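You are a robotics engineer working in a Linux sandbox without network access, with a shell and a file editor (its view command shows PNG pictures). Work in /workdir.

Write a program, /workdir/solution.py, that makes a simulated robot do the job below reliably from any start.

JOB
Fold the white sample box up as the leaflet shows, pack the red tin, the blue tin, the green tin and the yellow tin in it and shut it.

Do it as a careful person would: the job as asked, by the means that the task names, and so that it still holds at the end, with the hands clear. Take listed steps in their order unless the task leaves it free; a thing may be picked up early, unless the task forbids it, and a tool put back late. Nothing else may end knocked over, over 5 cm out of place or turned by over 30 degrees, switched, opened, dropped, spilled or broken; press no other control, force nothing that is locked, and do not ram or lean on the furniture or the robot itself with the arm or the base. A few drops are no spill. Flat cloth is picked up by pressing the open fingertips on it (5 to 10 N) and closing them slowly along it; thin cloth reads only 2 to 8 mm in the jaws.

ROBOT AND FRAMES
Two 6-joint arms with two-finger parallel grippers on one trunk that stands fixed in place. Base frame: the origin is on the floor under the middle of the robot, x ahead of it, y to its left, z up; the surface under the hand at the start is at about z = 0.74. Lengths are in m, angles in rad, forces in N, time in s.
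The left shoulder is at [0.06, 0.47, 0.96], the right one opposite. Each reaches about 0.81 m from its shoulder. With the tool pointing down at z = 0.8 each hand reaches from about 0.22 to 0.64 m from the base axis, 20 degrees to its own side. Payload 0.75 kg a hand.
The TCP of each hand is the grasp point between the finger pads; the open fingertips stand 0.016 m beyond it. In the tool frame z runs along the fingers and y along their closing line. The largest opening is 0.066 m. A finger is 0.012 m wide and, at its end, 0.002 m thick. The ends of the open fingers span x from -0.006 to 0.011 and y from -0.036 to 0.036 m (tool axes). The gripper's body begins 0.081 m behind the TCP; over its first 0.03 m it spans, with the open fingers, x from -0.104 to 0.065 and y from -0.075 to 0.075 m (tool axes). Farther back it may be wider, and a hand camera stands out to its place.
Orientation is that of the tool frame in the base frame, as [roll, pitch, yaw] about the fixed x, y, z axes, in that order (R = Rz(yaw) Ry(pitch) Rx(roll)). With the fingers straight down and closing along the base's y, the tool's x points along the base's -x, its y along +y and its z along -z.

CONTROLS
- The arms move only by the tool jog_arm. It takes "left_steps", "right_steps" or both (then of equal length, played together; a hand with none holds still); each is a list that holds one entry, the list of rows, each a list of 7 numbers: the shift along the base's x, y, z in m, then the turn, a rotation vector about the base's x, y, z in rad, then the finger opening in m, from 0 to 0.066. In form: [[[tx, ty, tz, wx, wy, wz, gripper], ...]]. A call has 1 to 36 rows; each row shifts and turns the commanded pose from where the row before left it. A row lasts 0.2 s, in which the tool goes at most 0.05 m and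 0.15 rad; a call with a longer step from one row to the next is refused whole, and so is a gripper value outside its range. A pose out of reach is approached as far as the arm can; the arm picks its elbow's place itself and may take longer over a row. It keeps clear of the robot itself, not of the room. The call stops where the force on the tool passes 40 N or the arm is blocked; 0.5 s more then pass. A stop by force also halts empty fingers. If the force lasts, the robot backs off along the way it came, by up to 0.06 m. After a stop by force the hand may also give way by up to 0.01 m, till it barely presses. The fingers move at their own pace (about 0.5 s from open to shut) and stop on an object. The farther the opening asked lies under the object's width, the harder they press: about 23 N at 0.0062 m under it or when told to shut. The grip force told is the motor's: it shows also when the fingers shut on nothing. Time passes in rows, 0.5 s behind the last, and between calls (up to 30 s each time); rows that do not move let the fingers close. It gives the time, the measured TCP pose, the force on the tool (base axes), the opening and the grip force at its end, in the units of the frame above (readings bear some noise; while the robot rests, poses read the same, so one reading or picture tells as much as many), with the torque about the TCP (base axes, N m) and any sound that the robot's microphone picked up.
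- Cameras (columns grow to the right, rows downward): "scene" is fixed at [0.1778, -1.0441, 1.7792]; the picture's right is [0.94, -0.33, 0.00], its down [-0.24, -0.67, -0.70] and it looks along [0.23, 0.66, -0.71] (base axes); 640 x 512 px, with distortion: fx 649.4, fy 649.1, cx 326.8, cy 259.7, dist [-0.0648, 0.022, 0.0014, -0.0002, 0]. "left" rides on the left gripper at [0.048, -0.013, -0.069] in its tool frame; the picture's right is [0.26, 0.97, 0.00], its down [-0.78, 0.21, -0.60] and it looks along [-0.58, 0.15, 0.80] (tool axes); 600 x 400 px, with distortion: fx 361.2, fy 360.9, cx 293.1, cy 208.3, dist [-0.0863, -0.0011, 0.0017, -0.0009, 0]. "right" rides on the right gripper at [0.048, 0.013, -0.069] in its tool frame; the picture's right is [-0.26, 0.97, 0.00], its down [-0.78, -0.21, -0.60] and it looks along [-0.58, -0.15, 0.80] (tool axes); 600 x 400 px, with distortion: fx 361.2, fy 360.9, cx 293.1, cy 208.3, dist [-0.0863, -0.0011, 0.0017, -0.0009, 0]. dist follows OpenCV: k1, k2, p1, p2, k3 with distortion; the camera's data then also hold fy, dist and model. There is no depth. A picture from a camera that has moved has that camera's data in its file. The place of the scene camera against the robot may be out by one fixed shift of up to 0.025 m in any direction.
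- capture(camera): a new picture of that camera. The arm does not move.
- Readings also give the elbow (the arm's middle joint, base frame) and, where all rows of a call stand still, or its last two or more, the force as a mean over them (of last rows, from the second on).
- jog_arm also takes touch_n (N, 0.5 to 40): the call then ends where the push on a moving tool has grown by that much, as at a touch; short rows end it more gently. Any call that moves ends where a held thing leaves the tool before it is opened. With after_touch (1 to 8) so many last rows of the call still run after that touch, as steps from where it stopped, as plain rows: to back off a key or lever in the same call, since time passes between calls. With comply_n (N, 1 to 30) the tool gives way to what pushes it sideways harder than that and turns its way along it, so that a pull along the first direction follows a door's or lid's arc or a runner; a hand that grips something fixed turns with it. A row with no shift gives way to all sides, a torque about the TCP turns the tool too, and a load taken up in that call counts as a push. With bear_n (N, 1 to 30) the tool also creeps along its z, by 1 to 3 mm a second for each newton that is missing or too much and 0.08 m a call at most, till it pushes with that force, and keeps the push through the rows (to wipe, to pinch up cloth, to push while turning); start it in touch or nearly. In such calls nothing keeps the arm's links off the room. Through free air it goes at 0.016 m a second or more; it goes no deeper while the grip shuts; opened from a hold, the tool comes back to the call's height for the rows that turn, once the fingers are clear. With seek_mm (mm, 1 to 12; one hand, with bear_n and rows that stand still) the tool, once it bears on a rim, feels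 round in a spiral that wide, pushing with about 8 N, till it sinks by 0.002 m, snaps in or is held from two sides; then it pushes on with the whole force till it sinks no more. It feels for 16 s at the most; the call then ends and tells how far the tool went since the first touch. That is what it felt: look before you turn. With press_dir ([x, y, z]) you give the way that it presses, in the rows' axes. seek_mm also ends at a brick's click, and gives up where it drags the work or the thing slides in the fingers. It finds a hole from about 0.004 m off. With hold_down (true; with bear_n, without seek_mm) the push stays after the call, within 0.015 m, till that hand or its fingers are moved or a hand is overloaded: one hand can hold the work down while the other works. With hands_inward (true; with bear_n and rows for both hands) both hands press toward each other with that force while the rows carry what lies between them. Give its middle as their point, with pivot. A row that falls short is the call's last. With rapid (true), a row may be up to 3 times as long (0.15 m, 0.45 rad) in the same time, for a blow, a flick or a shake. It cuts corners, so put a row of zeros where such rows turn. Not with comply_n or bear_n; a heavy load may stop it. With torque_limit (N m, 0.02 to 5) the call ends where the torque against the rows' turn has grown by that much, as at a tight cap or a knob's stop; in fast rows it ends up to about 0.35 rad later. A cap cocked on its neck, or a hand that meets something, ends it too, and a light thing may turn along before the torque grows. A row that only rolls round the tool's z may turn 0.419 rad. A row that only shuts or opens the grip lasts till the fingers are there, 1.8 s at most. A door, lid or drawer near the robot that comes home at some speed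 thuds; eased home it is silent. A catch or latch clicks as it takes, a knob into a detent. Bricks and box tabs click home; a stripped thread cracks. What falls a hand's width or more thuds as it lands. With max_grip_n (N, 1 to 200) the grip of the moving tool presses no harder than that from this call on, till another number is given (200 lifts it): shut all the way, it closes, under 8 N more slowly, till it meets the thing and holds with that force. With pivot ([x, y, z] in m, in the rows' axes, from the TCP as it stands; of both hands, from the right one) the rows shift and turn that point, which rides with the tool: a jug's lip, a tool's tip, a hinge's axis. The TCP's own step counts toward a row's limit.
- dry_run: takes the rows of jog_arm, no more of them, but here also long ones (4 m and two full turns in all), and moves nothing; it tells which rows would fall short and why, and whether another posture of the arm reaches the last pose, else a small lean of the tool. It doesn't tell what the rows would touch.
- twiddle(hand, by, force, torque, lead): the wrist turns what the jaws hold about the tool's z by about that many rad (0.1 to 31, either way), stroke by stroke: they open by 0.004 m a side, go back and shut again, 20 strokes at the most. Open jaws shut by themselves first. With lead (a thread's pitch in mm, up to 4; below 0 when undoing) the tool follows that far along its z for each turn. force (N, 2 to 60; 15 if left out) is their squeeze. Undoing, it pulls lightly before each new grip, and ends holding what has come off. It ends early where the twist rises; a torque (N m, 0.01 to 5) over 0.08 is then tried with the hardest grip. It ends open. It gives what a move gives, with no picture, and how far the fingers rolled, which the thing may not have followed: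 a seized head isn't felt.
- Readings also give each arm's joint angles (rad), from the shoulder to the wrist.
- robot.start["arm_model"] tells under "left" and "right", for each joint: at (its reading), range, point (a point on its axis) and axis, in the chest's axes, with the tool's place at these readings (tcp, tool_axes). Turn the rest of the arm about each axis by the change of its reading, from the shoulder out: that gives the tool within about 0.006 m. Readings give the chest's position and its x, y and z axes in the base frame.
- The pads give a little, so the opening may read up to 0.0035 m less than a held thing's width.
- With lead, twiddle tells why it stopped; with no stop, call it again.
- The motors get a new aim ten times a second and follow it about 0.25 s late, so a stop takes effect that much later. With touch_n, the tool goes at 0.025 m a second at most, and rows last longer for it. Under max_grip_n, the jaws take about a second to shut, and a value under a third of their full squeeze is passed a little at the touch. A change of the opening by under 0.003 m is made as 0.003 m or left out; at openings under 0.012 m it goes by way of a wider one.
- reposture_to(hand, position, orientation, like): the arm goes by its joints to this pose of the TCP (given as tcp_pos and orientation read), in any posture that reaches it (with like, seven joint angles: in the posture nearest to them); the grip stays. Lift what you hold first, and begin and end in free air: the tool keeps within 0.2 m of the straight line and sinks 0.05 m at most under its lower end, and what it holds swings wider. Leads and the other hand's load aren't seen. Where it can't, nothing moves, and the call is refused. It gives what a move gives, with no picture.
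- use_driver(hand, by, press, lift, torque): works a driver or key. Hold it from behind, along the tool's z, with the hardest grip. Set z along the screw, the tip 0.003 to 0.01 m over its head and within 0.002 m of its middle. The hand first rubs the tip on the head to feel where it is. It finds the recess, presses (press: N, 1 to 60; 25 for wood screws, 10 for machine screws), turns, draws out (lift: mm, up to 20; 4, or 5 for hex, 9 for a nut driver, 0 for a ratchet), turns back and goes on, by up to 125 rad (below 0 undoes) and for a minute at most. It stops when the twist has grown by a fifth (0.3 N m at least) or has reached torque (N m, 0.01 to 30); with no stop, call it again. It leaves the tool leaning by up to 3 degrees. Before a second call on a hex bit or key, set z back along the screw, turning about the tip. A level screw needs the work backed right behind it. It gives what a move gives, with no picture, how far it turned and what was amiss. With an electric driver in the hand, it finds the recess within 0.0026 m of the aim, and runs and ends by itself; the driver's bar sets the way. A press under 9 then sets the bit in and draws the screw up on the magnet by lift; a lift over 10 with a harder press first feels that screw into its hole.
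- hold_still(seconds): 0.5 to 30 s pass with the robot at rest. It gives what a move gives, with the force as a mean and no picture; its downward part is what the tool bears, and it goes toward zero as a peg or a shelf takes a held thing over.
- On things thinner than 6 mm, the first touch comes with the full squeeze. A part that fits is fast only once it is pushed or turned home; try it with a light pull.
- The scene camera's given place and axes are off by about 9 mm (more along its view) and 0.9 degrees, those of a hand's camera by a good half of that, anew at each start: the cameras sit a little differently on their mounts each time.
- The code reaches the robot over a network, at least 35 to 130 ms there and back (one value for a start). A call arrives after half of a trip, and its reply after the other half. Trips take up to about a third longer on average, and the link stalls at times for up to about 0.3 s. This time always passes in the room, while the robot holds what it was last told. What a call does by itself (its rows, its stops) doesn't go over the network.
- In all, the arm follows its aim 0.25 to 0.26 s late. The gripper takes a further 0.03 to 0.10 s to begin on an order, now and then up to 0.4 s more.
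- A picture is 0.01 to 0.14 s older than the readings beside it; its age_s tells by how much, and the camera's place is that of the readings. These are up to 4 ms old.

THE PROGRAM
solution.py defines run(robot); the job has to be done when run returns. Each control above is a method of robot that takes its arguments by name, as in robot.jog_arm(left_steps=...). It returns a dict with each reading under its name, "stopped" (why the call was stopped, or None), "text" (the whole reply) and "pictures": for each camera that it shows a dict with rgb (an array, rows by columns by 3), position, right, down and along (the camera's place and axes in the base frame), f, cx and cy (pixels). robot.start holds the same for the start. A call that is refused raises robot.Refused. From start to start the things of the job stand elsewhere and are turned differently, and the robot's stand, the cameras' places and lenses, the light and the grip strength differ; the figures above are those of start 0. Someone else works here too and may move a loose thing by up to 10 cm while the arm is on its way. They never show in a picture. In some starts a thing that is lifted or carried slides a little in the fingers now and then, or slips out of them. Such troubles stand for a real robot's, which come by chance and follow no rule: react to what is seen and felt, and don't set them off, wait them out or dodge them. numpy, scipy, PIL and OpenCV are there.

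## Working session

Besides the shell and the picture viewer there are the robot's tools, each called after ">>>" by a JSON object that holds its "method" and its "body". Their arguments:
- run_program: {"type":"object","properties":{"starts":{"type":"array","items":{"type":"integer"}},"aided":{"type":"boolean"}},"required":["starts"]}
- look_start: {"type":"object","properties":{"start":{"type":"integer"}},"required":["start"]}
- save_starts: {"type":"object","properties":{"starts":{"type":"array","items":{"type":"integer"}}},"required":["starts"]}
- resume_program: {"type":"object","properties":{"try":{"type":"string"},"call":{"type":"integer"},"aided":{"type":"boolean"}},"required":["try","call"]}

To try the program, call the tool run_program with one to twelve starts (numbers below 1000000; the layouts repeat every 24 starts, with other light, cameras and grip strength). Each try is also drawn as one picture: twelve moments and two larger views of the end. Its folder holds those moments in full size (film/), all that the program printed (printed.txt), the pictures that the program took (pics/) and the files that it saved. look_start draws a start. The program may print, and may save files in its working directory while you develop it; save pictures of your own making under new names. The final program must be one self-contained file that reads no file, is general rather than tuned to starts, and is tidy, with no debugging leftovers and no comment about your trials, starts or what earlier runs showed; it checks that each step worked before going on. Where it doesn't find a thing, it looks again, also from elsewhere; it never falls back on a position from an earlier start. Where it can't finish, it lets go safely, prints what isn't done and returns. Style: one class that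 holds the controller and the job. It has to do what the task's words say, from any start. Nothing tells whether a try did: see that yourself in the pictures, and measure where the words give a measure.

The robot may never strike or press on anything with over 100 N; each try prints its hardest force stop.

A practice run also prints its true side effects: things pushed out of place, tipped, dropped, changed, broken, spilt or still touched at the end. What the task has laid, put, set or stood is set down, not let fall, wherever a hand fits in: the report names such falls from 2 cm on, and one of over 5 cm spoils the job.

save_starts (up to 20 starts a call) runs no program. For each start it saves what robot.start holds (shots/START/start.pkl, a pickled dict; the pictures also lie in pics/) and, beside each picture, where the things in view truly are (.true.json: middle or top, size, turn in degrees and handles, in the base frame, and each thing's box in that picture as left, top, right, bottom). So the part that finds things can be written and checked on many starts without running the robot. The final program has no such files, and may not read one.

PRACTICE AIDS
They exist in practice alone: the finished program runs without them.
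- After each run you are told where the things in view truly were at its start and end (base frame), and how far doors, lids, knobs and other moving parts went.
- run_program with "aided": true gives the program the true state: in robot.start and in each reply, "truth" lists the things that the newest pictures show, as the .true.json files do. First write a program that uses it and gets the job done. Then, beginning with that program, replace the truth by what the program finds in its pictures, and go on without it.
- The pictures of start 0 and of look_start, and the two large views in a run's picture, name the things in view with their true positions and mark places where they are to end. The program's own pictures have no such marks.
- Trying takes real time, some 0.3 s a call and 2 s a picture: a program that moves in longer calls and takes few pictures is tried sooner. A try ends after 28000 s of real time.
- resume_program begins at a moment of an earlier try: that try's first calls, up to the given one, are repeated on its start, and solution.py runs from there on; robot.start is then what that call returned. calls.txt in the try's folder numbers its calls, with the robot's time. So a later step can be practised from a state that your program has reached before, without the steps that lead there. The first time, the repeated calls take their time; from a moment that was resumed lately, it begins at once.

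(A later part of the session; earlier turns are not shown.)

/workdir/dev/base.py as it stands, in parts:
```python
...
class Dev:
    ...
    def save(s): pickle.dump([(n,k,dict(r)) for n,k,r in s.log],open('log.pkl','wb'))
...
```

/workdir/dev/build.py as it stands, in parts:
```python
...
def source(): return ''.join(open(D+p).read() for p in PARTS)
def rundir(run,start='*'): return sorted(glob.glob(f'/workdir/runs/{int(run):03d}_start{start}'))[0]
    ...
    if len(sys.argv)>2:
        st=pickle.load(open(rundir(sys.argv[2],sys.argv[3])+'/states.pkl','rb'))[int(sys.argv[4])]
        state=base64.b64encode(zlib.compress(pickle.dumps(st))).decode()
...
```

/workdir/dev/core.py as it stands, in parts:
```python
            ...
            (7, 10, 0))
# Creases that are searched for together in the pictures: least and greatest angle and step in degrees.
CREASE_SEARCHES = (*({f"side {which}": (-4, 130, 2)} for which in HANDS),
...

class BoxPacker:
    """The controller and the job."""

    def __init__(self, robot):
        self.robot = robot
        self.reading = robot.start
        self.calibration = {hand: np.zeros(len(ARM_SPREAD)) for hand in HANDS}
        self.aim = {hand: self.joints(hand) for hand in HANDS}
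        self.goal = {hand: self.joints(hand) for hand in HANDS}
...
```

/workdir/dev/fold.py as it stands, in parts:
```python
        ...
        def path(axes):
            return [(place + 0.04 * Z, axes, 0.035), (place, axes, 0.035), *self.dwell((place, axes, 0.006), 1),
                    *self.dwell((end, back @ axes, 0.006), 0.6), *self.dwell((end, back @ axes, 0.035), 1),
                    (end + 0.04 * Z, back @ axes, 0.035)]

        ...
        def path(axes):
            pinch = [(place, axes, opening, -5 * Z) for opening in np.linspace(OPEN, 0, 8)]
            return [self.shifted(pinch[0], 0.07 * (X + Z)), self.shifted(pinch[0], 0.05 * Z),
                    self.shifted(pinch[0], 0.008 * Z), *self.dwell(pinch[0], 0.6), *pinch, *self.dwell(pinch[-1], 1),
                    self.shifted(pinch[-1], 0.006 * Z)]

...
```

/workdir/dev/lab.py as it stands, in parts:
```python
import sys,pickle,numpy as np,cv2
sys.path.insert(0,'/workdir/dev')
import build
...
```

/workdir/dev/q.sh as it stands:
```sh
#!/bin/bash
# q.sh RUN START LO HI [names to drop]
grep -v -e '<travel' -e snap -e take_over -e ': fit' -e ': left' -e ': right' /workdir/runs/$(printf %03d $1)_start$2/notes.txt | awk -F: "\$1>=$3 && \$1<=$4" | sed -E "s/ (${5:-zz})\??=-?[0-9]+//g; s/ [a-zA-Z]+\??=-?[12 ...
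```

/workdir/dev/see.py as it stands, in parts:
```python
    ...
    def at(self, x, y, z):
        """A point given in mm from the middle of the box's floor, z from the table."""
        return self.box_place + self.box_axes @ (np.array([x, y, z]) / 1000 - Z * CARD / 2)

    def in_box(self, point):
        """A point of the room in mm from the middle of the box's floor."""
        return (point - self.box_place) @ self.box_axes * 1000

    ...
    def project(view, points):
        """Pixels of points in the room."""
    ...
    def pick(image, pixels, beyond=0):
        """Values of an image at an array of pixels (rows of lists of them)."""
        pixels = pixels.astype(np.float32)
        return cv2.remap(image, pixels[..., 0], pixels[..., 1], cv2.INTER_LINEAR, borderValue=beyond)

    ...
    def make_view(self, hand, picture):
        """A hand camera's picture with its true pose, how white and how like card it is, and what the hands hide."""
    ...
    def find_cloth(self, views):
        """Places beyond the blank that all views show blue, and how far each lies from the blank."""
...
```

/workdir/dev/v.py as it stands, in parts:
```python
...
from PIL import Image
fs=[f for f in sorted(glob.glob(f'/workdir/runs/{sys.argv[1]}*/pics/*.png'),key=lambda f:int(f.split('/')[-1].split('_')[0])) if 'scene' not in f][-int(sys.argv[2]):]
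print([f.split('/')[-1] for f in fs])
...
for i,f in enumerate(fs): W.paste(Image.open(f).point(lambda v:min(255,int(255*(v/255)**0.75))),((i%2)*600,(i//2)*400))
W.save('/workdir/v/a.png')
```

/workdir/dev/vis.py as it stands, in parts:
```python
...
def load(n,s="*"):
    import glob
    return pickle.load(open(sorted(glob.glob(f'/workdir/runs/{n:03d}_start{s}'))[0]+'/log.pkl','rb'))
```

>>> {"method": "run_program", "body": {"starts": [2,26,50,74], "aided": true}}

```text
start 2: the program ran to its end; ended at 2004 s after 580 calls; force stops 0; side effects: none; picture: runs/094_start2/film.png
truly, at the start (base frame, m): white sample box middle [0.471, -0.059, 0.745], turned -4.0 degrees; red tin middle [0.319, -0.265, 0.754], turned -101.0 degrees; white sample box inside top [0.471, -0.057, 0.747], turned -4.0 degrees; blue tin middle [0.397, -0.264, 0.754], turned -92.0 degrees; green tin middle [0.475, -0.263, 0.754], turned -83.0 degrees; yellow tin middle [0.553, -0.262, 0.754], turned -74.0 degrees; white sample box left back ear middle [0.368, 0.05, 0.743], turned to -0.0 degrees (shut 90.0, open 0.0); white sample box left side middle [0.36, -0.051, 0.742], turned to 0.0 degrees (shut 90.0, open 0.0); white sample box back wall middle [0.479, 0.042, 0.746], turned to -0.6 degrees (shut 90.0, open 0.0); white sample box left lid wing middle [0.385, 0.148, 0.742], turned to 0.1 degrees (shut 90.0, open 0.0); white sample box lid middle [0.486, 0.138, 0.745], turned to 0.0 degrees (shut 90.0, open 0.0); white sample box left front ear middle [0.353, -0.153, 0.742], turned to 0.6 degrees (shut 90.0, open 0.0); tin carrier middle [0.436, -0.264, 0.743], turned -89.0 degrees; green cloth middle [0.46, -0.464, 0.758], its own corners [[0.438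, -0.356, 0.741], [0.443, -0.473, 0.745], [0.451, -0.629, 0.741], [0.55, -0.395, 0.741]], 38% lying open; white sample box front wall middle [0.464, -0.16, 0.745], turned to 0.8 degrees (shut 90.0, open 0.0); white sample box wall top middle [0.462, -0.183, 0.746], turned to 0.4 degrees (shut 90.0, open 0.0)
truly, at the end (base frame, m): white sample box inside top [0.399, -0.001, 0.743], turned 1.0 degrees; folded blue t-shirt middle [0.486, 0.473, 0.769], turned -89.0 degrees; green cloth middle [0.46, -0.464, 0.758], its own corners [[0.438, -0.356, 0.741], [0.443, -0.473, 0.745], [0.451, -0.629, 0.741], [0.55, -0.395, 0.741]], 38% lying open; folded blue t-shirt middle [0.492, 0.477, 0.749], turned -91.0 degrees; tin carrier middle [0.436, -0.264, 0.743], turned -89.0 degrees; white sample box wall top middle [0.4, -0.082, 0.781], turned to 79.8 degrees (shut 90.0, open 0.0); white sample box front wall middle [0.4, -0.085, 0.761], turned to 89.3 degrees (shut 90.0, open 0.0); white sample box back wall middle [0.399, 0.08, 0.761], turned to 86.9 degrees (shut 90.0, open 0.0); white sample box inner wall middle [0.4, -0.078, 0.763], turned to 99.0 degrees (shut 90.0, open 0.0); white sample box lid flap middle [0.4, -0.073, 0.762], turned to 84.9 degrees (shut 90.0, open 0.0)
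truly, parts that move: white sample box left back ear turns from 90 (shut) to 0 (open) degrees: -0 at the start, -76.6 to 149.4 on the way, 89.3 at the end; white sample box left side turns from 90 (shut) to 0 (open) degrees: 0 at the start, 0 to 159.9 on the way, 90.3 at the end; white sample box back wall turns from 90 (shut) to 0 (open) degrees: -0.6 at the start, -0.8 to 90.7 on the way, 86.9 at the end; white sample box left lid wing turns from 90 (shut) to 0 (open) degrees: 0.1 at the start, 0.1 to 159.7 on the way, 90.9 at the end; white sample box lid turns from 90 (shut) to 0 (open) degrees: 0 at the start, -0.3 to 94.5 on the way, 94.5 at the end; white sample box left front ear turns from 90 (shut) to 0 (open) degrees: 0.6 at the start, -76.7 to 148.3 on the way, 89.5 at the end; white sample box front wall turns from 90 (shut) to 0 (open) degrees: 0.8 at the start, -0 to 90.7 on the way, 89.3 at the end; white sample box wall top turns from 90 (shut) to 0 (open) degrees: 0.4 at the start, -0 to 98.1 on the way, 79.8 at the end
variant 1
64 grip_ear True [0, 0] 489s box [416, -5, 742] y-2 t0 wL?=1 rim=1 inner=1 beR=96 sR=2
72 draw_blank None [-9, 11] 954s box [352, -3, 744] y-3 t1 wL?=1 rim=1 inner?=1 beR=96 sR=1
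96 flatten_ear None [-9, 11] 1308s box [404, -3, 741] y0 t0 wL?=1 beR=54 sR=1
122 pull_cloth None [5, 5] 1854s box [405, -1, 741] y0 t0 wL?=1 beR=54
== brought @174 t=484
232 turn_ear None [5, 5] 2253s box [406, -5, 741] y-3 t0 sL?=18 wL?=1 beR=6 sR=50
241 turn_ear None [5, 5] 2306s box [406, -5, 741] y-3 t0 sL?=18 wL?=1 beR=-6 sR=50
== sides @280 t=916
280  box [408, -9, 741] y-3 t0 beL=-42 sL=94 wL?=1 feL=-42 beR=-24 sR=93 feR=-35
378 heard click, click
 0@0 1@31 2@34 3@174 4@191 5@202 6@263 7@280 8@305 9@315 10@334 11@344 12@386 13@421 14@439 15@456 16@475 17@478 18@496 19@513 20@531 21@555 22@579
580  box [399, -3, 741] y1 t0 beL=89 sL?=90 back=87 wL?=91 lid?=94 feL=90 front=89 rim=80 inner=99 flap?=85 wR?=99 beR?=89 sR?=90 feR?=90
== end @580 t=2004

start 26: the program ran to its end; ended at 2003 s after 571 calls; force stops 0; side effects: none; picture: runs/094_start26/film.png
truly, at the start (base frame, m): white sample box middle [0.471, -0.059, 0.745], turned -4.0 degrees; red tin middle [0.319, -0.265, 0.754], turned -101.0 degrees; white sample box inside top [0.471, -0.057, 0.747], turned -4.0 degrees; blue tin middle [0.397, -0.264, 0.754], turned -92.0 degrees; green tin middle [0.475, -0.263, 0.754], turned -83.0 degrees; yellow tin middle [0.553, -0.262, 0.754], turned -74.0 degrees; tin carrier middle [0.436, -0.264, 0.743], turned -89.0 degrees; green cloth middle [0.46, -0.464, 0.758], its own corners [[0.438, -0.356, 0.741], [0.443, -0.473, 0.745], [0.451, -0.629, 0.741], [0.55, -0.395, 0.741]], 38% lying open; white sample box inner wall middle [0.46, -0.205, 0.746], turned to 0.3 degrees (shut 90.0, open 0.0); white sample box wall top middle [0.462, -0.183, 0.746], turned to 0.4 degrees (shut 90.0, open 0.0); white sample box left front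 ear middle [0.353, -0.153, 0.742], turned to 0.6 degrees (shut 90.0, open 0.0); white sample box front wall middle [0.464, -0.16, 0.745], turned to 0.8 degrees (shut 90.0, open 0.0); white sample box left side middle [0.36, -0.051, 0.742], turned to 0.0 degrees (shut 90.0, open 0.0); white sample box left back ear middle [0.368, 0.05, 0.743], turned to -0.0 degrees (shut 90.0, open 0.0); white sample box right front ear middle [0.574, -0.169, 0.748], turned to -0.0 degrees (shut 90.0, open 0.0); white sample box left lid wing middle [0.385, 0.148, 0.742], turned to 0.1 degrees (shut 90.0, open 0.0)
truly, at the end (base frame, m): white sample box inside top [0.397, -0.004, 0.743], turned 0.0 degrees; green cloth middle [0.46, -0.464, 0.758], its own corners [[0.438, -0.356, 0.741], [0.443, -0.473, 0.745], [0.451, -0.629, 0.741], [0.55, -0.395, 0.741]], 38% lying open; folded blue t-shirt middle [0.486, 0.473, 0.769], turned -89.0 degrees; tin carrier middle [0.436, -0.264, 0.743], turned -89.0 degrees; folded blue t-shirt middle [0.492, 0.477, 0.749], turned -91.0 degrees; white sample box wall top middle [0.397, -0.084, 0.781], turned to 80.3 degrees (shut 90.0, open 0.0); white sample box front wall middle [0.397, -0.087, 0.761], turned to 89.3 degrees (shut 90.0, open 0.0); white sample box inner wall middle [0.397, -0.08, 0.763], turned to 98.5 degrees (shut 90.0, open 0.0); white sample box back wall middle [0.397, 0.077, 0.761], turned to 87.0 degrees (shut 90.0, open 0.0); white sample box lid flap middle [0.397, -0.076, 0.759], turned to 84.1 degrees (shut 90.0, open 0.0)
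truly, parts that move: white sample box inner wall turns from 90 (shut) to 0 (open) degrees: 0.3 at the start, 0 to 108.8 on the way, 98.5 at the end; white sample box wall top turns from 90 (shut) to 0 (open) degrees: 0.4 at the start, -0 to 97.1 on the way, 80.3 at the end; white sample box left front ear turns from 90 (shut) to 0 (open) degrees: 0.6 at the start, -76.2 to 149.2 on the way, 89.5 at the end; white sample box front wall turns from 90 (shut) to 0 (open) degrees: 0.8 at the start, -0.1 to 90.7 on the way, 89.3 at the end; white sample box left side turns from 90 (shut) to 0 (open) degrees: 0 at the start, 0 to 159.8 on the way, 90.2 at the end; white sample box left back ear turns from 90 (shut) to 0 (open) degrees: -0 at the start, -76.2 to 148.8 on the way, 89.3 at the end; white sample box right front ear turns from 90 (shut) to 0 (open) degrees: -0 at the start, -66.6 to 147.6 on the way, 89.5 at the end; white sample box left lid wing turns from 90 (shut) to 0 (open) degrees: 0.1 at the start, 0.1 to 172 on the way, 91.2 at the end
variant 0
64 grip_ear True [0, 0] 501s box [413, -8, 742] y-3 t0 inner=1 rim=1 beR=96 sR=2
72 draw_blank None [-12, 14] 1070s box [348, -5, 743] y-3 t1 inner?=1 rim=1 beR=96 sR=2
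100 flatten_ear None [-12, 14] 1487s box [403, -3, 741] y0 t0 beR=17
128 pull_cloth None [5, 9] 2032s box [403, -2, 741] y0 t0 beR=17
== brought @181 t=526
238 turn_ear None [5, 9] 2429s box [404, -7, 741] y-2 t0 sL=35 sR=53
== sides @277 t=913
277  box [406, -11, 741] y-2 t0 feL=-41 sL=94 beL=-42 feR=-36 beR=-24 sR=93
375 heard click, click
 0@0 1@31 2@34 3@181 4@198 5@209 6@260 7@277 8@296 9@306 10@325 11@335 12@383 13@418 14@436 15@453 16@472 17@475 18@493 19@510 20@528 21@546 22@570
571  box [397, -6, 741] y0 t0 inner=98 rim=80 feL=90 front=89 sL?=90 beL=89 feR?=90 wL?=91 back=87 flap?=84 lid?=95 wR?=99 beR?=89 sR?=90
== end @571 t=2003

start 50: the program ran to its end; ended at 590 s after 203 calls; force stops 1, the hardest at 40 N; side effects: sample box is still touched; shirt is still touched; picture: runs/094_start50/film.png
truly, at the start (base frame, m): white sample box middle [0.471, -0.059, 0.745], turned -4.0 degrees; red tin middle [0.319, -0.265, 0.754], turned -101.0 degrees; white sample box inside top [0.471, -0.057, 0.747], turned -4.0 degrees; blue tin middle [0.397, -0.264, 0.754], turned -92.0 degrees; green tin middle [0.475, -0.263, 0.754], turned -83.0 degrees; yellow tin middle [0.553, -0.262, 0.754], turned -74.0 degrees; white sample box left back ear middle [0.368, 0.05, 0.743], turned to -0.0 degrees (shut 90.0, open 0.0); white sample box left side middle [0.36, -0.051, 0.742], turned to 0.0 degrees (shut 90.0, open 0.0); white sample box left lid wing middle [0.385, 0.148, 0.742], turned to 0.1 degrees (shut 90.0, open 0.0); white sample box left front ear middle [0.353, -0.153, 0.742], turned to 0.6 degrees (shut 90.0, open 0.0); white sample box back wall middle [0.479, 0.042, 0.746], turned to -0.6 degrees (shut 90.0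, open 0.0); tin carrier middle [0.436, -0.264, 0.743], turned -89.0 degrees; green cloth middle [0.46, -0.464, 0.758], its own corners [[0.438, -0.356, 0.741], [0.443, -0.473, 0.745], [0.451, -0.629, 0.741], [0.55, -0.395, 0.741]], 38% lying open; white sample box inner wall middle [0.46, -0.205, 0.746], turned to 0.3 degrees (shut 90.0, open 0.0); white sample box lid middle [0.486, 0.138, 0.745], turned to 0.0 degrees (shut 90.0, open 0.0); white sample box wall top middle [0.462, -0.183, 0.746], turned to 0.4 degrees (shut 90.0, open 0.0)
truly, at the end (base frame, m): white sample box middle [0.403, 0.0, 0.741], turned 0.0 degrees; red tin middle [0.319, -0.265, 0.754], turned -101.0 degrees; white sample box inside top [0.403, 0.001, 0.743], turned 0.0 degrees; blue tin middle [0.397, -0.264, 0.754], turned -92.0 degrees; green tin middle [0.475, -0.263, 0.754], turned -83.0 degrees; yellow tin middle [0.553, -0.262, 0.754], turned -74.0 degrees; white sample box left side middle [0.292, -0.001, 0.742], turned to 1.3 degrees (shut 90.0, open 0.0); blue work t-shirt middle [0.7, 0.005, 0.772], its own corners (two of the hem, then the upper outer ends) [[0.779, -0.005, 0.741], [0.608, 0.019, 0.781], [0.584, 0.107, 0.748], [0.707, 0.038, 0.741]], the middle of its top edge [0.664, 0.105, 0.742], 14% lying open; white sample box right side middle [0.514, 0.0, 0.741], turned to 0.0 degrees (shut 90.0, open 0.0); white sample box front wall middle [0.403, -0.102, 0.742], turned to 0.0 degrees (shut 90.0, open 0.0); white sample box back wall middle [0.403, 0.101, 0.741], turned to 0.0 degrees (shut 90.0, open 0.0); white sample box left front ear middle [0.292, -0.103, 0.742], turned to 0.7 degrees (shut 90.0, open 0.0); white sample box left back ear middle [0.292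, 0.1, 0.742], turned to 0.2 degrees (shut 90.0, open 0.0); white sample box right back ear middle [0.514, 0.1, 0.747], turned to 14.5 degrees (shut 90.0, open 0.0); white sample box wall top middle [0.403, -0.124, 0.742], turned to -0.0 degrees (shut 90.0, open 0.0); white sample box inner wall middle [0.403, -0.147, 0.742], turned to 0.0 degrees (shut 90.0, open 0.0)
truly, parts that move: white sample box left back ear turns from 90 (shut) to 0 (open) degrees: -0 at the start, -0 to 0.2 on the way, 0.2 at the end; white sample box left side turns from 90 (shut) to 0 (open) degrees: 0 at the start, 0 to 2.6 on the way, 1.3 at the end; white sample box left lid wing turns from 90 (shut) to 0 (open) degrees: 0.1 at the start, 0.1 to 1 on the way, 1 at the end; white sample box left front ear turns from 90 (shut) to 0 (open) degrees: 0.6 at the start, 0.5 to 1.4 on the way, 0.7 at the end; white sample box back wall turns from 90 (shut) to 0 (open) degrees: -0.6 at the start, -1.2 to 0.5 on the way, 0 at the end; white sample box inner wall turns from 90 (shut) to 0 (open) degrees: 0.3 at the start, 0 to 1 on the way, 0 at the end; white sample box lid turns from 90 (shut) to 0 (open) degrees: 0 at the start, -0.5 to 0.2 on the way, 0 at the end; white sample box wall top turns from 90 (shut) to 0 (open) degrees: 0.4 at the start, -0 to 1 on the way, -0 at the end
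variant 0
65 grip_ear True [0, 0] 562s box [409, -10, 743] y-4 t1 feL=1 inner=1 front=1 sR=9 beR=94
73 draw_blank None [-25, 23] 1077s box [340, -2, 746] y-7 t3 feL?=1 inner?=1 front=1 sR=7 beR=97
108 flatten_ear None [-25, 22] 1740s box [403, 2, 742] y2 t0 feL=1 flap?=1 front=1 sR=4 feR=1 beR=10
137 pull_cloth None [-20, 22] 2434s box [401, -5, 741] y-2 t0 feL=1 flap?=1 sR=4 feR?=1 beR=8
170 STOP row 3 (right hand): the force on the tool passed 
Traceback (most recent call last): 2133, in run 2150, in exp 2129, in job 1995, in do 1073, in bring_blank 1327, in free_blank 2146, in wrap 1222, in pull_cloth 2079, in work 1102, in work 243, in drive 256, in play 2041, in call
SystemError: real time

 0@0 1@32 2@35
203  box [403, 0, 741] y0 t0 sL=1 wL?=1 flap?=1 beR=14
== end @203 t=590

start 74: the program ran to its end; ended at 1962 s after 573 calls; force stops 0; side effects: none; picture: runs/094_start74/film.png
truly, at the start (base frame, m): white sample box middle [0.471, -0.059, 0.745], turned -4.0 degrees; red tin middle [0.319, -0.265, 0.754], turned -101.0 degrees; white sample box inside top [0.471, -0.057, 0.747], turned -4.0 degrees; blue tin middle [0.397, -0.264, 0.754], turned -92.0 degrees; green tin middle [0.475, -0.263, 0.754], turned -83.0 degrees; yellow tin middle [0.553, -0.262, 0.754], turned -74.0 degrees; white sample box left side middle [0.36, -0.051, 0.742], turned to 0.0 degrees (shut 90.0, open 0.0); white sample box left back ear middle [0.368, 0.05, 0.743], turned to -0.0 degrees (shut 90.0, open 0.0); white sample box left front ear middle [0.353, -0.153, 0.742], turned to 0.6 degrees (shut 90.0, open 0.0); white sample box left lid wing middle [0.385, 0.148, 0.742], turned to 0.1 degrees (shut 90.0, open 0.0); white sample box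 back wall middle [0.479, 0.042, 0.746], turned to -0.6 degrees (shut 90.0, open 0.0); white sample box front wall middle [0.464, -0.16, 0.745], turned to 0.8 degrees (shut 90.0, open 0.0); white sample box lid middle [0.486, 0.138, 0.745], turned to 0.0 degrees (shut 90.0, open 0.0); white sample box wall top middle [0.462, -0.183, 0.746], turned to 0.4 degrees (shut 90.0, open 0.0); tin carrier middle [0.436, -0.264, 0.743], turned -89.0 degrees; white sample box inner wall middle [0.46, -0.205, 0.746], turned to 0.3 degrees (shut 90.0, open 0.0)
truly, at the end (base frame, m): white sample box middle [0.402, -0.014, 0.741], turned -4.0 degrees; white sample box inside top [0.402, -0.012, 0.743], turned -4.0 degrees; folded blue t-shirt middle [0.486, 0.473, 0.769], turned -89.0 degrees; green cloth middle [0.46, -0.464, 0.758], its own corners [[0.438, -0.356, 0.741], [0.443, -0.473, 0.745], [0.451, -0.629, 0.741], [0.55, -0.395, 0.741]], 38% lying open; tin carrier middle [0.436, -0.264, 0.743], turned -89.0 degrees; folded blue t-shirt middle [0.492, 0.477, 0.749], turned -91.0 degrees; white sample box wall top middle [0.397, -0.092, 0.781], turned to 81.5 degrees (shut 90.0, open 0.0); white sample box front wall middle [0.396, -0.095, 0.761], turned to 89.3 degrees (shut 90.0, open 0.0); white sample box inner wall middle [0.397, -0.088, 0.762], turned to 97.3 degrees (shut 90.0, open 0.0); white sample box lid flap middle [0.397, -0.084, 0.759], turned to 84.2 degrees (shut 90.0, open 0.0); white sample box back wall middle [0.408, 0.069, 0.761], turned to 87.0 degrees (shut 90.0, open 0.0)
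truly, parts that move: white sample box left side turns from 90 (shut) to 0 (open) degrees: 0 at the start, 0 to 160.3 on the way, 90 at the end; white sample box left back ear turns from 90 (shut) to 0 (open) degrees: -0 at the start, -77.7 to 149.1 on the way, 89.3 at the end; white sample box left front ear turns from 90 (shut) to 0 (open) degrees: 0.6 at the start, -77.8 to 148.4 on the way, 89.5 at the end; white sample box left lid wing turns from 90 (shut) to 0 (open) degrees: 0.1 at the start, 0.1 to 172 on the way, 92.6 at the end; white sample box back wall turns from 90 (shut) to 0 (open) degrees: -0.6 at the start, -1 to 90.7 on the way, 87 at the end; white sample box front wall turns from 90 (shut) to 0 (open) degrees: 0.8 at the start, -0.1 to 90.4 on the way, 89.3 at the end; white sample box lid turns from 90 (shut) to 0 (open) degrees: 0 at the start, -0.1 to 95.3 on the way, 95.3 at the end; white sample box wall top turns from 90 (shut) to 0 (open) degrees: 0.4 at the start, -0 to 98 on the way, 81.5 at the end
variant 1
64 grip_ear True  475s box [412, -8, 742] y-3 t0 rim=1 inner=1 sR=2 beR=96
72 draw_blank None [-8, 10] 927s box [347, -7, 743] y-3 t1 rim=1 inner?=1 sR=1 beR=96
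96 flatten_ear None [-8, 10] 1256s box [403, -4, 741] y0 t0 sR=1 beR=55
122 pull_cloth None [-5, 5] 1726s box [404, -2, 741] y0 t0 beR=51
== brought @174 t=475
239 turn_ear None [-5, 5] 2149s box [394, -8, 741] y-3 t0 sL?=15 sR=50 beR=6
248 turn_ear None [-5, 5] 2199s box [394, -8, 741] y-3 t0 sL?=15 sR=50
== sides @287 t=923
287  box [396, -12, 741] y-4 t0 sL=94 beL=-42 feL=-42 sR=93 beR=-25 feR=-36
380 heard click, click
 0@0 1@31 2@34 3@174 4@191 5@202 6@270 7@287 8@306 9@316 10@334 11@344 12@388 13@423 14@442 15@459 16@477 17@480 18@497 19@514 20@532 21@550 22@572
573  box [402, -14, 741] y-4 t0 sL?=90 beL=89 feL=90 wL?=93 back?=87 front=89 lid?=95 rim=82 inner=97 flap=84 wR?=99 sR?=90 beR?=89 feR?=90
== end @573 t=1962
```

```bash
cd /workdir; cp old/tidy2.py solution.py; grep ": cloth" runs/094_start*/notes.txt | cut -c6-; dev/q.sh 94 50 56 76; echo ...; dev/q.sh 94 50 118 203 | grep -v refit; echo; for k in 2 26 74; do dev/q.sh 94 $k 69 74; done; ls runs/094_start50/pics | grep png | tr '\n' ' '
```

```text
094_start2/notes.txt:53: cloth 2866 85 -15 [518, 46, 743]
094_start2/notes.txt:107: cloth 2661 7 -4 [518, 2, 743]
094_start2/notes.txt:133: cloth 2369 0 36 [558, 6, 743]
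094_start26/notes.txt:53: cloth 2949 87 -13 [518, 46, 743]
094_start26/notes.txt:113: cloth 2712 13 -7 [514, 2, 743]
094_start26/notes.txt:139: cloth 2415 0 48 [570, 38, 743]
094_start50/notes.txt:54: cloth 2971 67 -12 [518, 50, 743]
094_start50/notes.txt:121: cloth 2953 28 -8 [514, 54, 743]
094_start50/notes.txt:148: cloth 2836 5 1 [526, 66, 743]
094_start50/notes.txt:184: cloth 2971 5 -2 [538, 6, 743]
094_start74/notes.txt:53: cloth 2975 82 -13 [518, 46, 743]
094_start74/notes.txt:107: cloth 2860 7 1 [522, 26, 743]
094_start74/notes.txt:133: cloth 2779 0 20 [542, 42, 743]
57: refit 1   374/383 d[1, -1] -0.1/2 front=4/1
59: r[42, -58, 4] e[2, 0, 2] g0 F14 box [407, -11, 743] y-4 t1 <hold
60: r[42, -57, 3] e[2, 1, 1] g0 F25 box [407, -11, 742] y-4 sR=3 <hold
62: refit 1   234/242 d[0, 0] 0.0/3
64: l[111, 70, 33] e[6, -4, -3] g26 F29 r[43, -54, 3] e[3, 1, 1] g0 F22 box [410, -10, 742] y-5 sR=12 beR=85 <grip_ear
65: l[108, 76, 34] e[2, 1, -1] g2 F29 r[43, -53, 3] e[3, 2, 1] g0 F23 box [409, -10, 743] y-4 t1 sR=9 beR=94 <grip_ear
66: r[39, -57, 19] e[-1, -2, -3] g0 F18 box [408, -10, 744] y-4 t1 sR=9 beR=94 <lift_off
67: r[39, -115, 60] e[-1, 0, -2] g0 F15 box [408, -10, 745] y-4 t2 sR=9 beR=94 <draw_blank
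69: r[170, 37, 10] e[1, 0, 4] g0 F19 box [408, -7, 746] y-5 t2 sR=7 beR=96 <draw_blank
70: r[169, 36, 1] e[0, 0, -5] g0 F18 box [407, -7, 746] y-5 t2 sR=7 beR=96 <draw_blank
71: l[40, 74, 40] e[0, 0, 1] g2 F8 r[167, 38, 1] e[-2, 1, -5] g0 F23 box [339, -2, 745] y-6 t2 sR=7 beR=97 <draw_blank
72: r[265, 15, 1] e[-8, 8, -5] g0 F11 box [341, -2, 746] y-7 t3 sR=7 beR=96 <draw_blank
73: r[271, 8, 52] e[-2, 2, -3] g0 F22 box [340, -2, 746] y-7 t3 sR=7 beR=97 <lift_off
74: l[106, 74, 42] e[0, 0, 3] g30 F5 box [339, -16, 743] y-10 t1 beR=19 <unhook_cloth
75: l[105, 75, 89] e[0, 1, 0] g30 F8 box [339, -16, 743] y-10 t1 beR=18 <lift_off
...
121: cloth 2953 28 -8 [514, 54, 743]
126: r[-49, 50, 4] e[1, 0, 2] g0 F13 box [400, -5, 743] y-1 t1 beR=7 <hold
127: r[-49, 51, 3] e[1, 1, 1] g0 F27 box [401, -4, 741] y-1 sR=5 beR=7 <hold
131: l[150, 57, 5] e[-1, 1, -3] g7 F16 r[-48, 54, 4] e[2, 2, 1] g0 F22 box [402, -3, 741] y-1 sR=4 beR=10 <pull_cloth
132: l[165, 68, 16] e[5, 3, 3] g7 F8 r[-48, 54, 4] e[2, 2, 1] g0 F21 box [402, -3, 741] y-1 sR=4 beR=10 <pull_cloth
133: l[180, 54, 14] e[4, 5, 0] g7 F29 r[-48, 54, 4] e[2, 2, 1] g0 F20 box [401, -3, 741] y-1 sR=4 beR=9 <pull_cloth
134: l[191, 68, 13] e[1, 2, 0] g6 F9 r[-48, 54, 4] e[2, 2, 1] g0 F22 box [401, -3, 741] y-1 sR=5 beR=8 <pull_cloth
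135: l[205, 53, 14] e[4, 4, 1] g7 F36 r[-47, 54, 4] e[3, 2, 1] g0 F22 box [401, -4, 741] y-1 sR=6 beR=7 <pull_cloth
136: l[214, 62, 15] e[-1, -4, 1] g7 F20 r[-47, 53, 4] e[3, 2, 1] g0 F22 box [401, -5, 741] y-2 sR=6 beR=8 <pull_cloth
137: l[214, 61, 84] e[0, -1, -1] g66 F8 r[-47, 53, 4] e[3, 2, 1] g0 F23 box [401, -5, 741] y-2 sR=4 beR=8 <pull_cloth
139: r[-53, 51, 69] e[-2, -1, -4] g0 F15 box [401, -5, 742] y-2 beR=8 <lift_off
148: cloth 2836 5 1 [526, 66, 743]
153: r[-49, 50, 4] e[1, 0, 2] g0 F15 box [404, -2, 742] y0 beR=8 <hold
154: r[-49, 51, 3] e[1, 1, 1] g0 F23 box [404, -2, 741] y0 sR=3 beR=7 <hold
158: l[147, 75, 2] e[-5, -4, -6] g4 F21 r[-49, 49, 4] e[2, 2, 2] g0 F20 box [405, 0, 741] y1 sR=6 beR=4 <pull_cloth
159: l[149, 81, 6] e[-7, -6, -8] g4 F24 r[-49, 50, 5] e[2, 2, 2] g0 F20 box [406, 2, 742] y3 t1 sR=7 beR=4 <pull_cloth
160: l[156, 73, 9] e[-3, 1, -4] g4 F24 r[-47, 49, 5] e[4, 1, 2] g0 F24 box [407, -1, 743] y1 t1 sR=9 beR=6 <pull_cloth
161: l[157, 78, 7] e[-9, -10, -6] g4 F25 r[-46, 50, 5] e[4, 2, 2] g0 F20 box [408, 1, 743] y2 t1 sR=6 beR=4 <pull_cloth
162: l[161, 71, 8] e[-6, 0, -6] g4 F28 r[-44, 48, 5] e[6, 1, 2] g0 F21 box [409, -2, 743] y0 t1 sR=8 beR=6 <pull_cloth
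163: l[161, 77, 8] e[-10, -10, -5] g4 F22 r[-44, 49, 5] e[7, 1, 2] g0 F20 box [411, 0, 744] y2 t1 sR=6 beR=5 <pull_cloth
164: l[166, 69, 9] e[-6, -2, -4] g4 F28 r[-42, 48, 5] e[9, 0, 2] g0 F22 box [412, -2, 744] y0 t1 sR=7 beR=6 <pull_cloth
165: l[166, 78, 1] e[-10, -9, -13] g4 F32 r[-44, 48, 4] e[7, 0, 1] g0 F19 box [415, 1, 741] y2 sR=4 beR=5 <pull_cloth
166: l[171, 70, 10] e[-5, -2, -3] g4 F34 r[-41, 47, 5] e[9, 0, 2] g0 F24 box [416, -1, 745] y0 t2 sR=7 beR=6 <pull_cloth
167: l[173, 80, 2] e[-8, -7, -11] g4 F33 r[-43, 48, 4] e[7, 1, 2] g0 F21 box [421, 3, 742] y2 sR=5 beR=4 <pull_cloth
168: l[182, 72, 13] e[-1, 1, 0] g4 F33 r[-42, 49, 5] e[8, 1, 2] g0 F21 box [420, 1, 746] y0 t3 sL=3 sR=7 beR=5 <pull_cloth
169: l[184, 77, 10] e[-8, -11, -3] g4 F27 r[-43, 49, 5] e[7, 1, 3] g0 F22 box [421, 2, 745] y1 t2 sR=5 beR=7 <pull_cloth
170: l[193, 79, 17] e[-1, 8, 3] g4 F9 r[-46, 49, 5] e[4, 1, 3] g0 F5 box [418, 3, 742] y1 beR=14 <pull_cloth
173: l[167, 87, 56] e[0, -1, 0] g16 F19 r[-43, 51, 7] e[3, 1, 1] g0 F13 box [418, 2, 742] y1 beR=14 <back_off
174: r[-45, 24, 45] e[0, 0, -3] g0 F17 box [418, 2, 742] y1 beR=14 <back_off
184: cloth 2971 5 -2 [538, 6, 743]
190: l[-18, 256, 60] e[-1, 0, -2] g0 F9 r[-19, -146, 60] e[-2, 0, -2] g0 F10 box [402, -2, 742] y0 beR?=14 <slide_blank
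195: r[-49, 6, 5] e[1, 0, 3] g0 F15 box [402, -2, 742] y0 beR=14 <hold
196: r[-48, 7, 4] e[2, 1, 2] g0 F24 box [403, -1, 741] y0 beR=14 <hold
200: l[149, 2, 7] e[-2, -4, -1] g2 F23 r[-48, 6, 4] e[2, 1, 2] g0 F24 box [403, -1, 741] y0 beR=14 <pull_cloth
201: l[166, 16, 19] e[7, 2, 6] g2 F21 r[-48, 6, 4] e[2, 2, 2] g0 F20 box [403, 0, 741] y0 beR=14 <pull_cloth
202: l[186, 2, 21] e[10, 5, 9] g2 F26 r[-48, 6, 4] e[2, 2, 2] g0 F20 box [403, 0, 741] y0 beR=14 <pull_cloth
203: l[208, 17, 25] e[12, 3, 12] g2 F25 r[-48, 6, 4] e[2, 2, 2] g0 F20 box [403, 0, 741] y0 beR=14 <pull_cloth

69: r[171, 28, 4] e[1, 0, -2] g0 F19 box [418, -5, 744] y-2 t1 beR=96 <draw_blank
70: l[40, 74, 38] e[-1, -1, 0] g2 F14 r[171, 29, 3] e[1, 1, -3] g0 F19 box [349, -2, 742] y-3 t1 beR=96 <draw_blank
71: r[276, 0, 7] e[1, 2, 1] g0 F24 box [352, -3, 744] y-3 t1 beR=96 <draw_blank
72: r[274, -1, 54] e[-1, 1, -2] g0 F27 box [352, -3, 744] y-3 t1 beR=96 <lift_off
73: l[106, 75, 42] e[0, 1, 3] g30 F5 box [351, -5, 742] y-3 beR=73 <unhook_cloth
74: l[105, 74, 88] e[0, -1, -1] g30 F8 box [351, -5, 742] y-3 beR=54 <lift_off
69: r[171, 28, 3] e[1, -1, -3] g0 F21 box [414, -7, 743] y-3 t1 beR=96 <draw_blank
70: l[39, 73, 38] e[-2, -1, 0] g2 F16 r[170, 29, 3] e[1, 0, -3] g0 F20 box [345, -5, 742] y-4 beR=96 <draw_blank
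71: r[275, -2, 3] e[0, -1, -3] g0 F13 box [348, -5, 743] y-4 t1 beR=96 <draw_blank
72: r[273, 0, 53] e[-1, 1, -3] g0 F23 box [348, -5, 743] y-3 t1 beR=96 <lift_off
73: l[106, 73, 41] e[0, -2, 2] g30 F8 box [347, -8, 742] y-4 beR=75 <unhook_cloth
74: l[105, 74, 88] e[0, 0, -1] g30 F8 box [347, -8, 742] y-4 beR=54 <lift_off
69: r[172, 29, 3] e[1, 0, -3] g0 F19 box [414, -8, 743] y-3 t1 beR=96 <draw_blank
70: l[39, 73, 38] e[-2, -1, 0] g2 F12 r[171, 29, 3] e[1, 1, -3] g0 F22 box [346, -6, 742] y-4 beR=95 <draw_blank
71: r[277, -3, 2] e[2, -2, -4] g0 F12 box [347, -7, 743] y-3 t1 beR=95 <draw_blank
72: r[276, -1, 54] e[0, 0, -2] g0 F26 box [347, -7, 743] y-3 t1 beR=96 <lift_off
73: l[105, 72, 40] e[-1, -2, 2] g30 F8 box [347, -9, 742] y-4 beR=76 <unhook_cloth
74: l[105, 74, 88] e[-1, 0, -1] g30 F8 box [347, -9, 742] y-4 beR=56 <lift_off
000_left.png 000_right.png 000_scene.png 007_left.png 010_left.png 012_left.png 015_left.png 017_left.png 020_left.png 022_left.png 028_right.png 031_right.png 033_right.png 036_right.png 038_right.png 041_right.png 045_right.png 049_left.png 061_left.png 063_left.png 066_left.png 068_left.png 071_left.png 075_right.png 081_left.png 102_left.png 104_left.png 114_left.png 123_left.png 126_right.png 132_left.png 143_left.png 145_left.png 147_left.png 149_left.png 152_left.png 155_right.png 161_left.png 176_left.png 178_left.png 180_left.png 182_left.png 186_right.png 191_left.png 215_left.png 217_left.png 219_left.png 221_left.png 225_right.png 231_right.png 237_left.png 
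```

View /workdir/runs/094_start50/film.png

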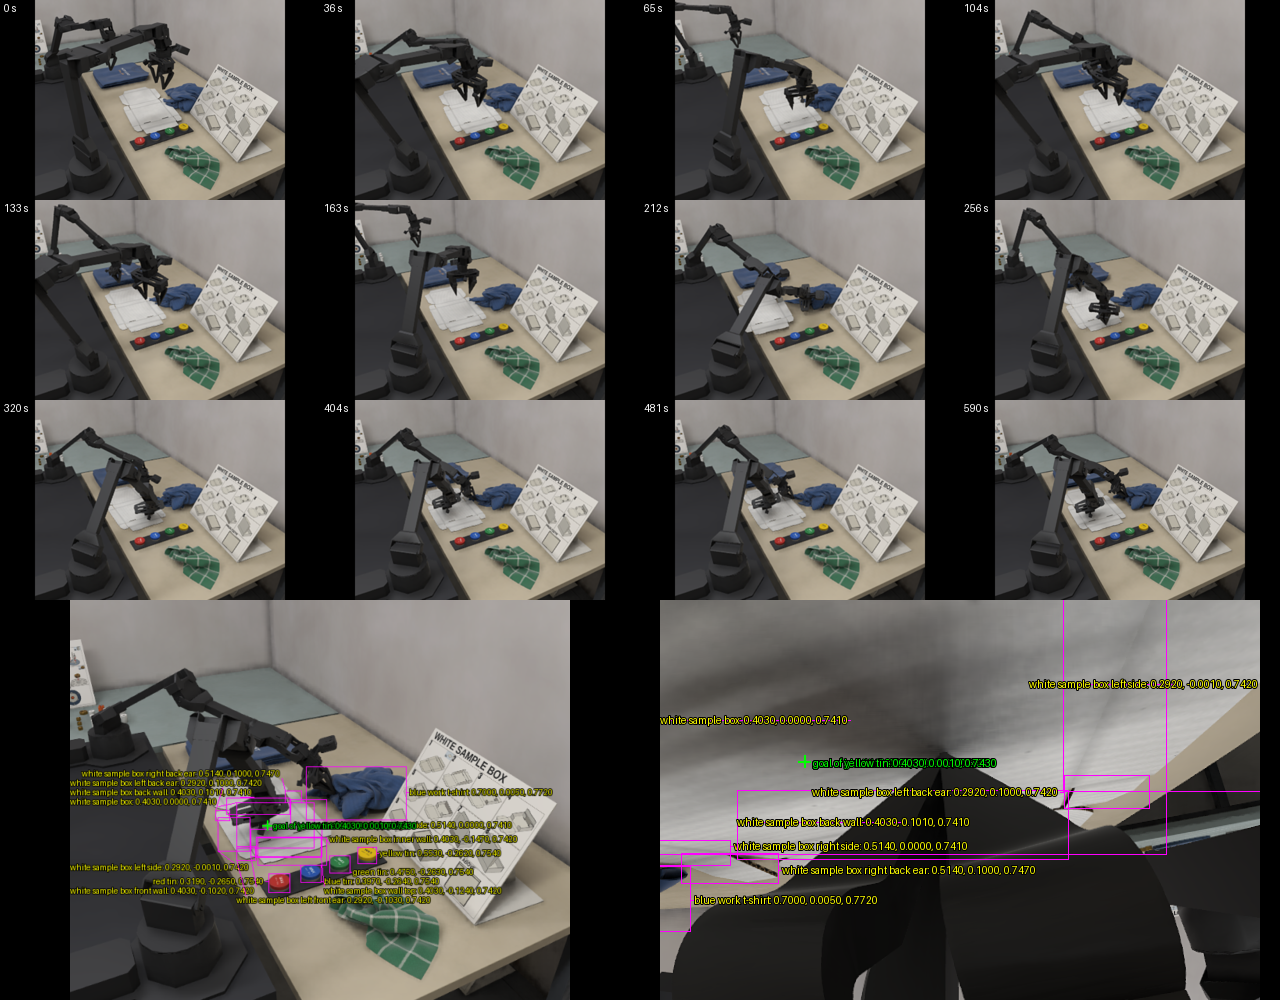

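```bash
cd /workdir; dev/q.sh 94 2 224 242 | grep -e turn_ear -e refit | cut -c1-170;  dev/q.sh 94 26 228 243 | grep -e turn_ear -e refit| cut -c1-170; cat > dev/r6.py <<'E'
import sys,pickle,glob,json,numpy as np,cv2
from PIL import Image
sys.path.insert(0,'/workdir/dev'); import build
G={}; exec(build.source(),G); B=G['BoxPacker']
def load(run,start,call):
    d=build.rundir(run,start); st=pickle.load(open(d+'/states.pkl','rb'))[call]; L=pickle.load(open(d+'/log.pkl','rb'))
    class R: start=st['reading']
    s=B(R); s.__dict__.update(st); return s,d,L
def views(run,start,last):
    s,d,L=load(run,start,last); S=pickle.load(open(d+'/states.pkl','rb'))
    caps=[k for k in sorted(L) if L[k][0]=='capture']; files=[f for f in sorted(glob.glob(d+'/pics/*.png')) if '/000_' not in f]
    V=[]
    for k in [c for c in caps if c<=last][-3:]:
        s.reading=S[k]['reading']; p=dict(L[k][2]['pictures']['left'],rgb=np.array(Image.open(files[caps.index(k)]).convert('RGB'))); V.append(s.make_view('left',p))
    return s,V
rows=[]
for run,start,last in((94,26,53),(94,50,54),(93,2,53)):
    s,V=views(run,start,last); c,a=s.find_cloth(V); bare=c[a>0.016]
    pin=bare[np.argsort(np.linalg.norm(bare-s.at(171,30,3),axis=1))[:20]].mean(0); print(start,s.in_box(pin))
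    xs,ys=np.meshgrid(np.arange(80,260,.45),np.arange(150,-60,-.45)); P=np.array([[s.at(0,0,3)]])+np.stack([xs,ys,0*xs],-1)/1000@s.box_axes.T
    ims=[]
    for v in V[:2]:
        im=s.pick(v['rgb'],s.project(v,P)); im=(255*(im/255)**.7).astype(np.uint8)
        x,y,_=s.in_box(pin); cv2.circle(im,(int((x-80)/.45),int((150-y)/.45)),6,(255,0,0),2); ims.append(im)
    rows.append(np.vstack(ims))
Image.fromarray(np.hstack(rows)).save('/workdir/v/a.png')
E
python3 dev/r6.py
```

```text
228: refit 1   292/308 d[1, 0] 0.0 front=3/0
230: l[111, 102, 30] e[1, 2, 2] g2 F28 r[31, -60, 5] e[3, 1, 3] g0 F22 box [406, -5, 741] y-3 sL?=18 beR=-35 sR=88 <turn_ear
231: l[111, 102, 29] e[1, 2, 2] g2 F23 r[31, -60, 5] e[3, 1, 3] g0 F22 box [406, -5, 741] y-3 sL?=18 beR=-35 sR=88 <turn_ear
232: l[100, 103, 58] e[0, -1, -1] g30 F8 r[31, -60, 5] e[3, 1, 3] g0 F21 box [406, -5, 741] y-3 sL?=18 beR=6 sR=50 <turn_ear
237: refit 2   449/545 d[1, 0] 0.0 *beR=-19/6
237: refit 2   491/519 d[1, 0] -0.0 front=3/0
237: refit 2   491/519 d[1, 0] -0.0 front=3/0
239: l[109, 101, 30] e[0, 1, 3] g2 F24 r[31, -60, 5] e[3, 1, 3] g0 F22 box [406, -6, 741] y-3 sL?=18 beR=-37 sR=88 <turn_ear
240: l[109, 101, 30] e[0, 1, 3] g2 F23 r[31, -60, 5] e[3, 1, 3] g0 F21 box [406, -6, 741] y-3 sL?=18 beR=-37 sR=87 <turn_ear
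241: l[100, 104, 59] e[0, 1, 0] g30 F7 r[31, -60, 5] e[3, 1, 3] g0 F21 box [406, -5, 741] y-3 sL?=18 beR=-6 sR=50 <turn_ear
230: refit 1   318/328 d[0, -2] 0.1 sL=40/35 front=3/0
235: refit 1   288/313 d[1, 0] 0.3 sL=40/35 front=3/0
237: l[110, 101, 29] e[0, 1, 2] g2 F25 r[30, -59, 5] e[2, 2, 3] g0 F26 box [404, -7, 741] y-2 sL=35 beR=-36 sR=86 <turn_ear
238: l[100, 104, 58] e[0, 1, -1] g30 F8 r[30, -59, 5] e[2, 2, 3] g0 F25 box [404, -7, 741] y-2 sL=35 sR=53 <turn_ear
242: refit 2   472/569 d[0, 0] 0.2 sL=41/35 *beR=-19/0 front=4/0
242: refit 2   522/564 d[0, 0] 0.2 sL=41/35 front=4/0
242: refit 2   522/564 d[0, 0] 0.2 sL=41/35 front=4/0
26 [170.86692699  29.80231228   2.8636491 ]
50 [171.0252749   29.16964699   2.53421459]
2 [171.0041685   29.60963642   3.01429227]
```

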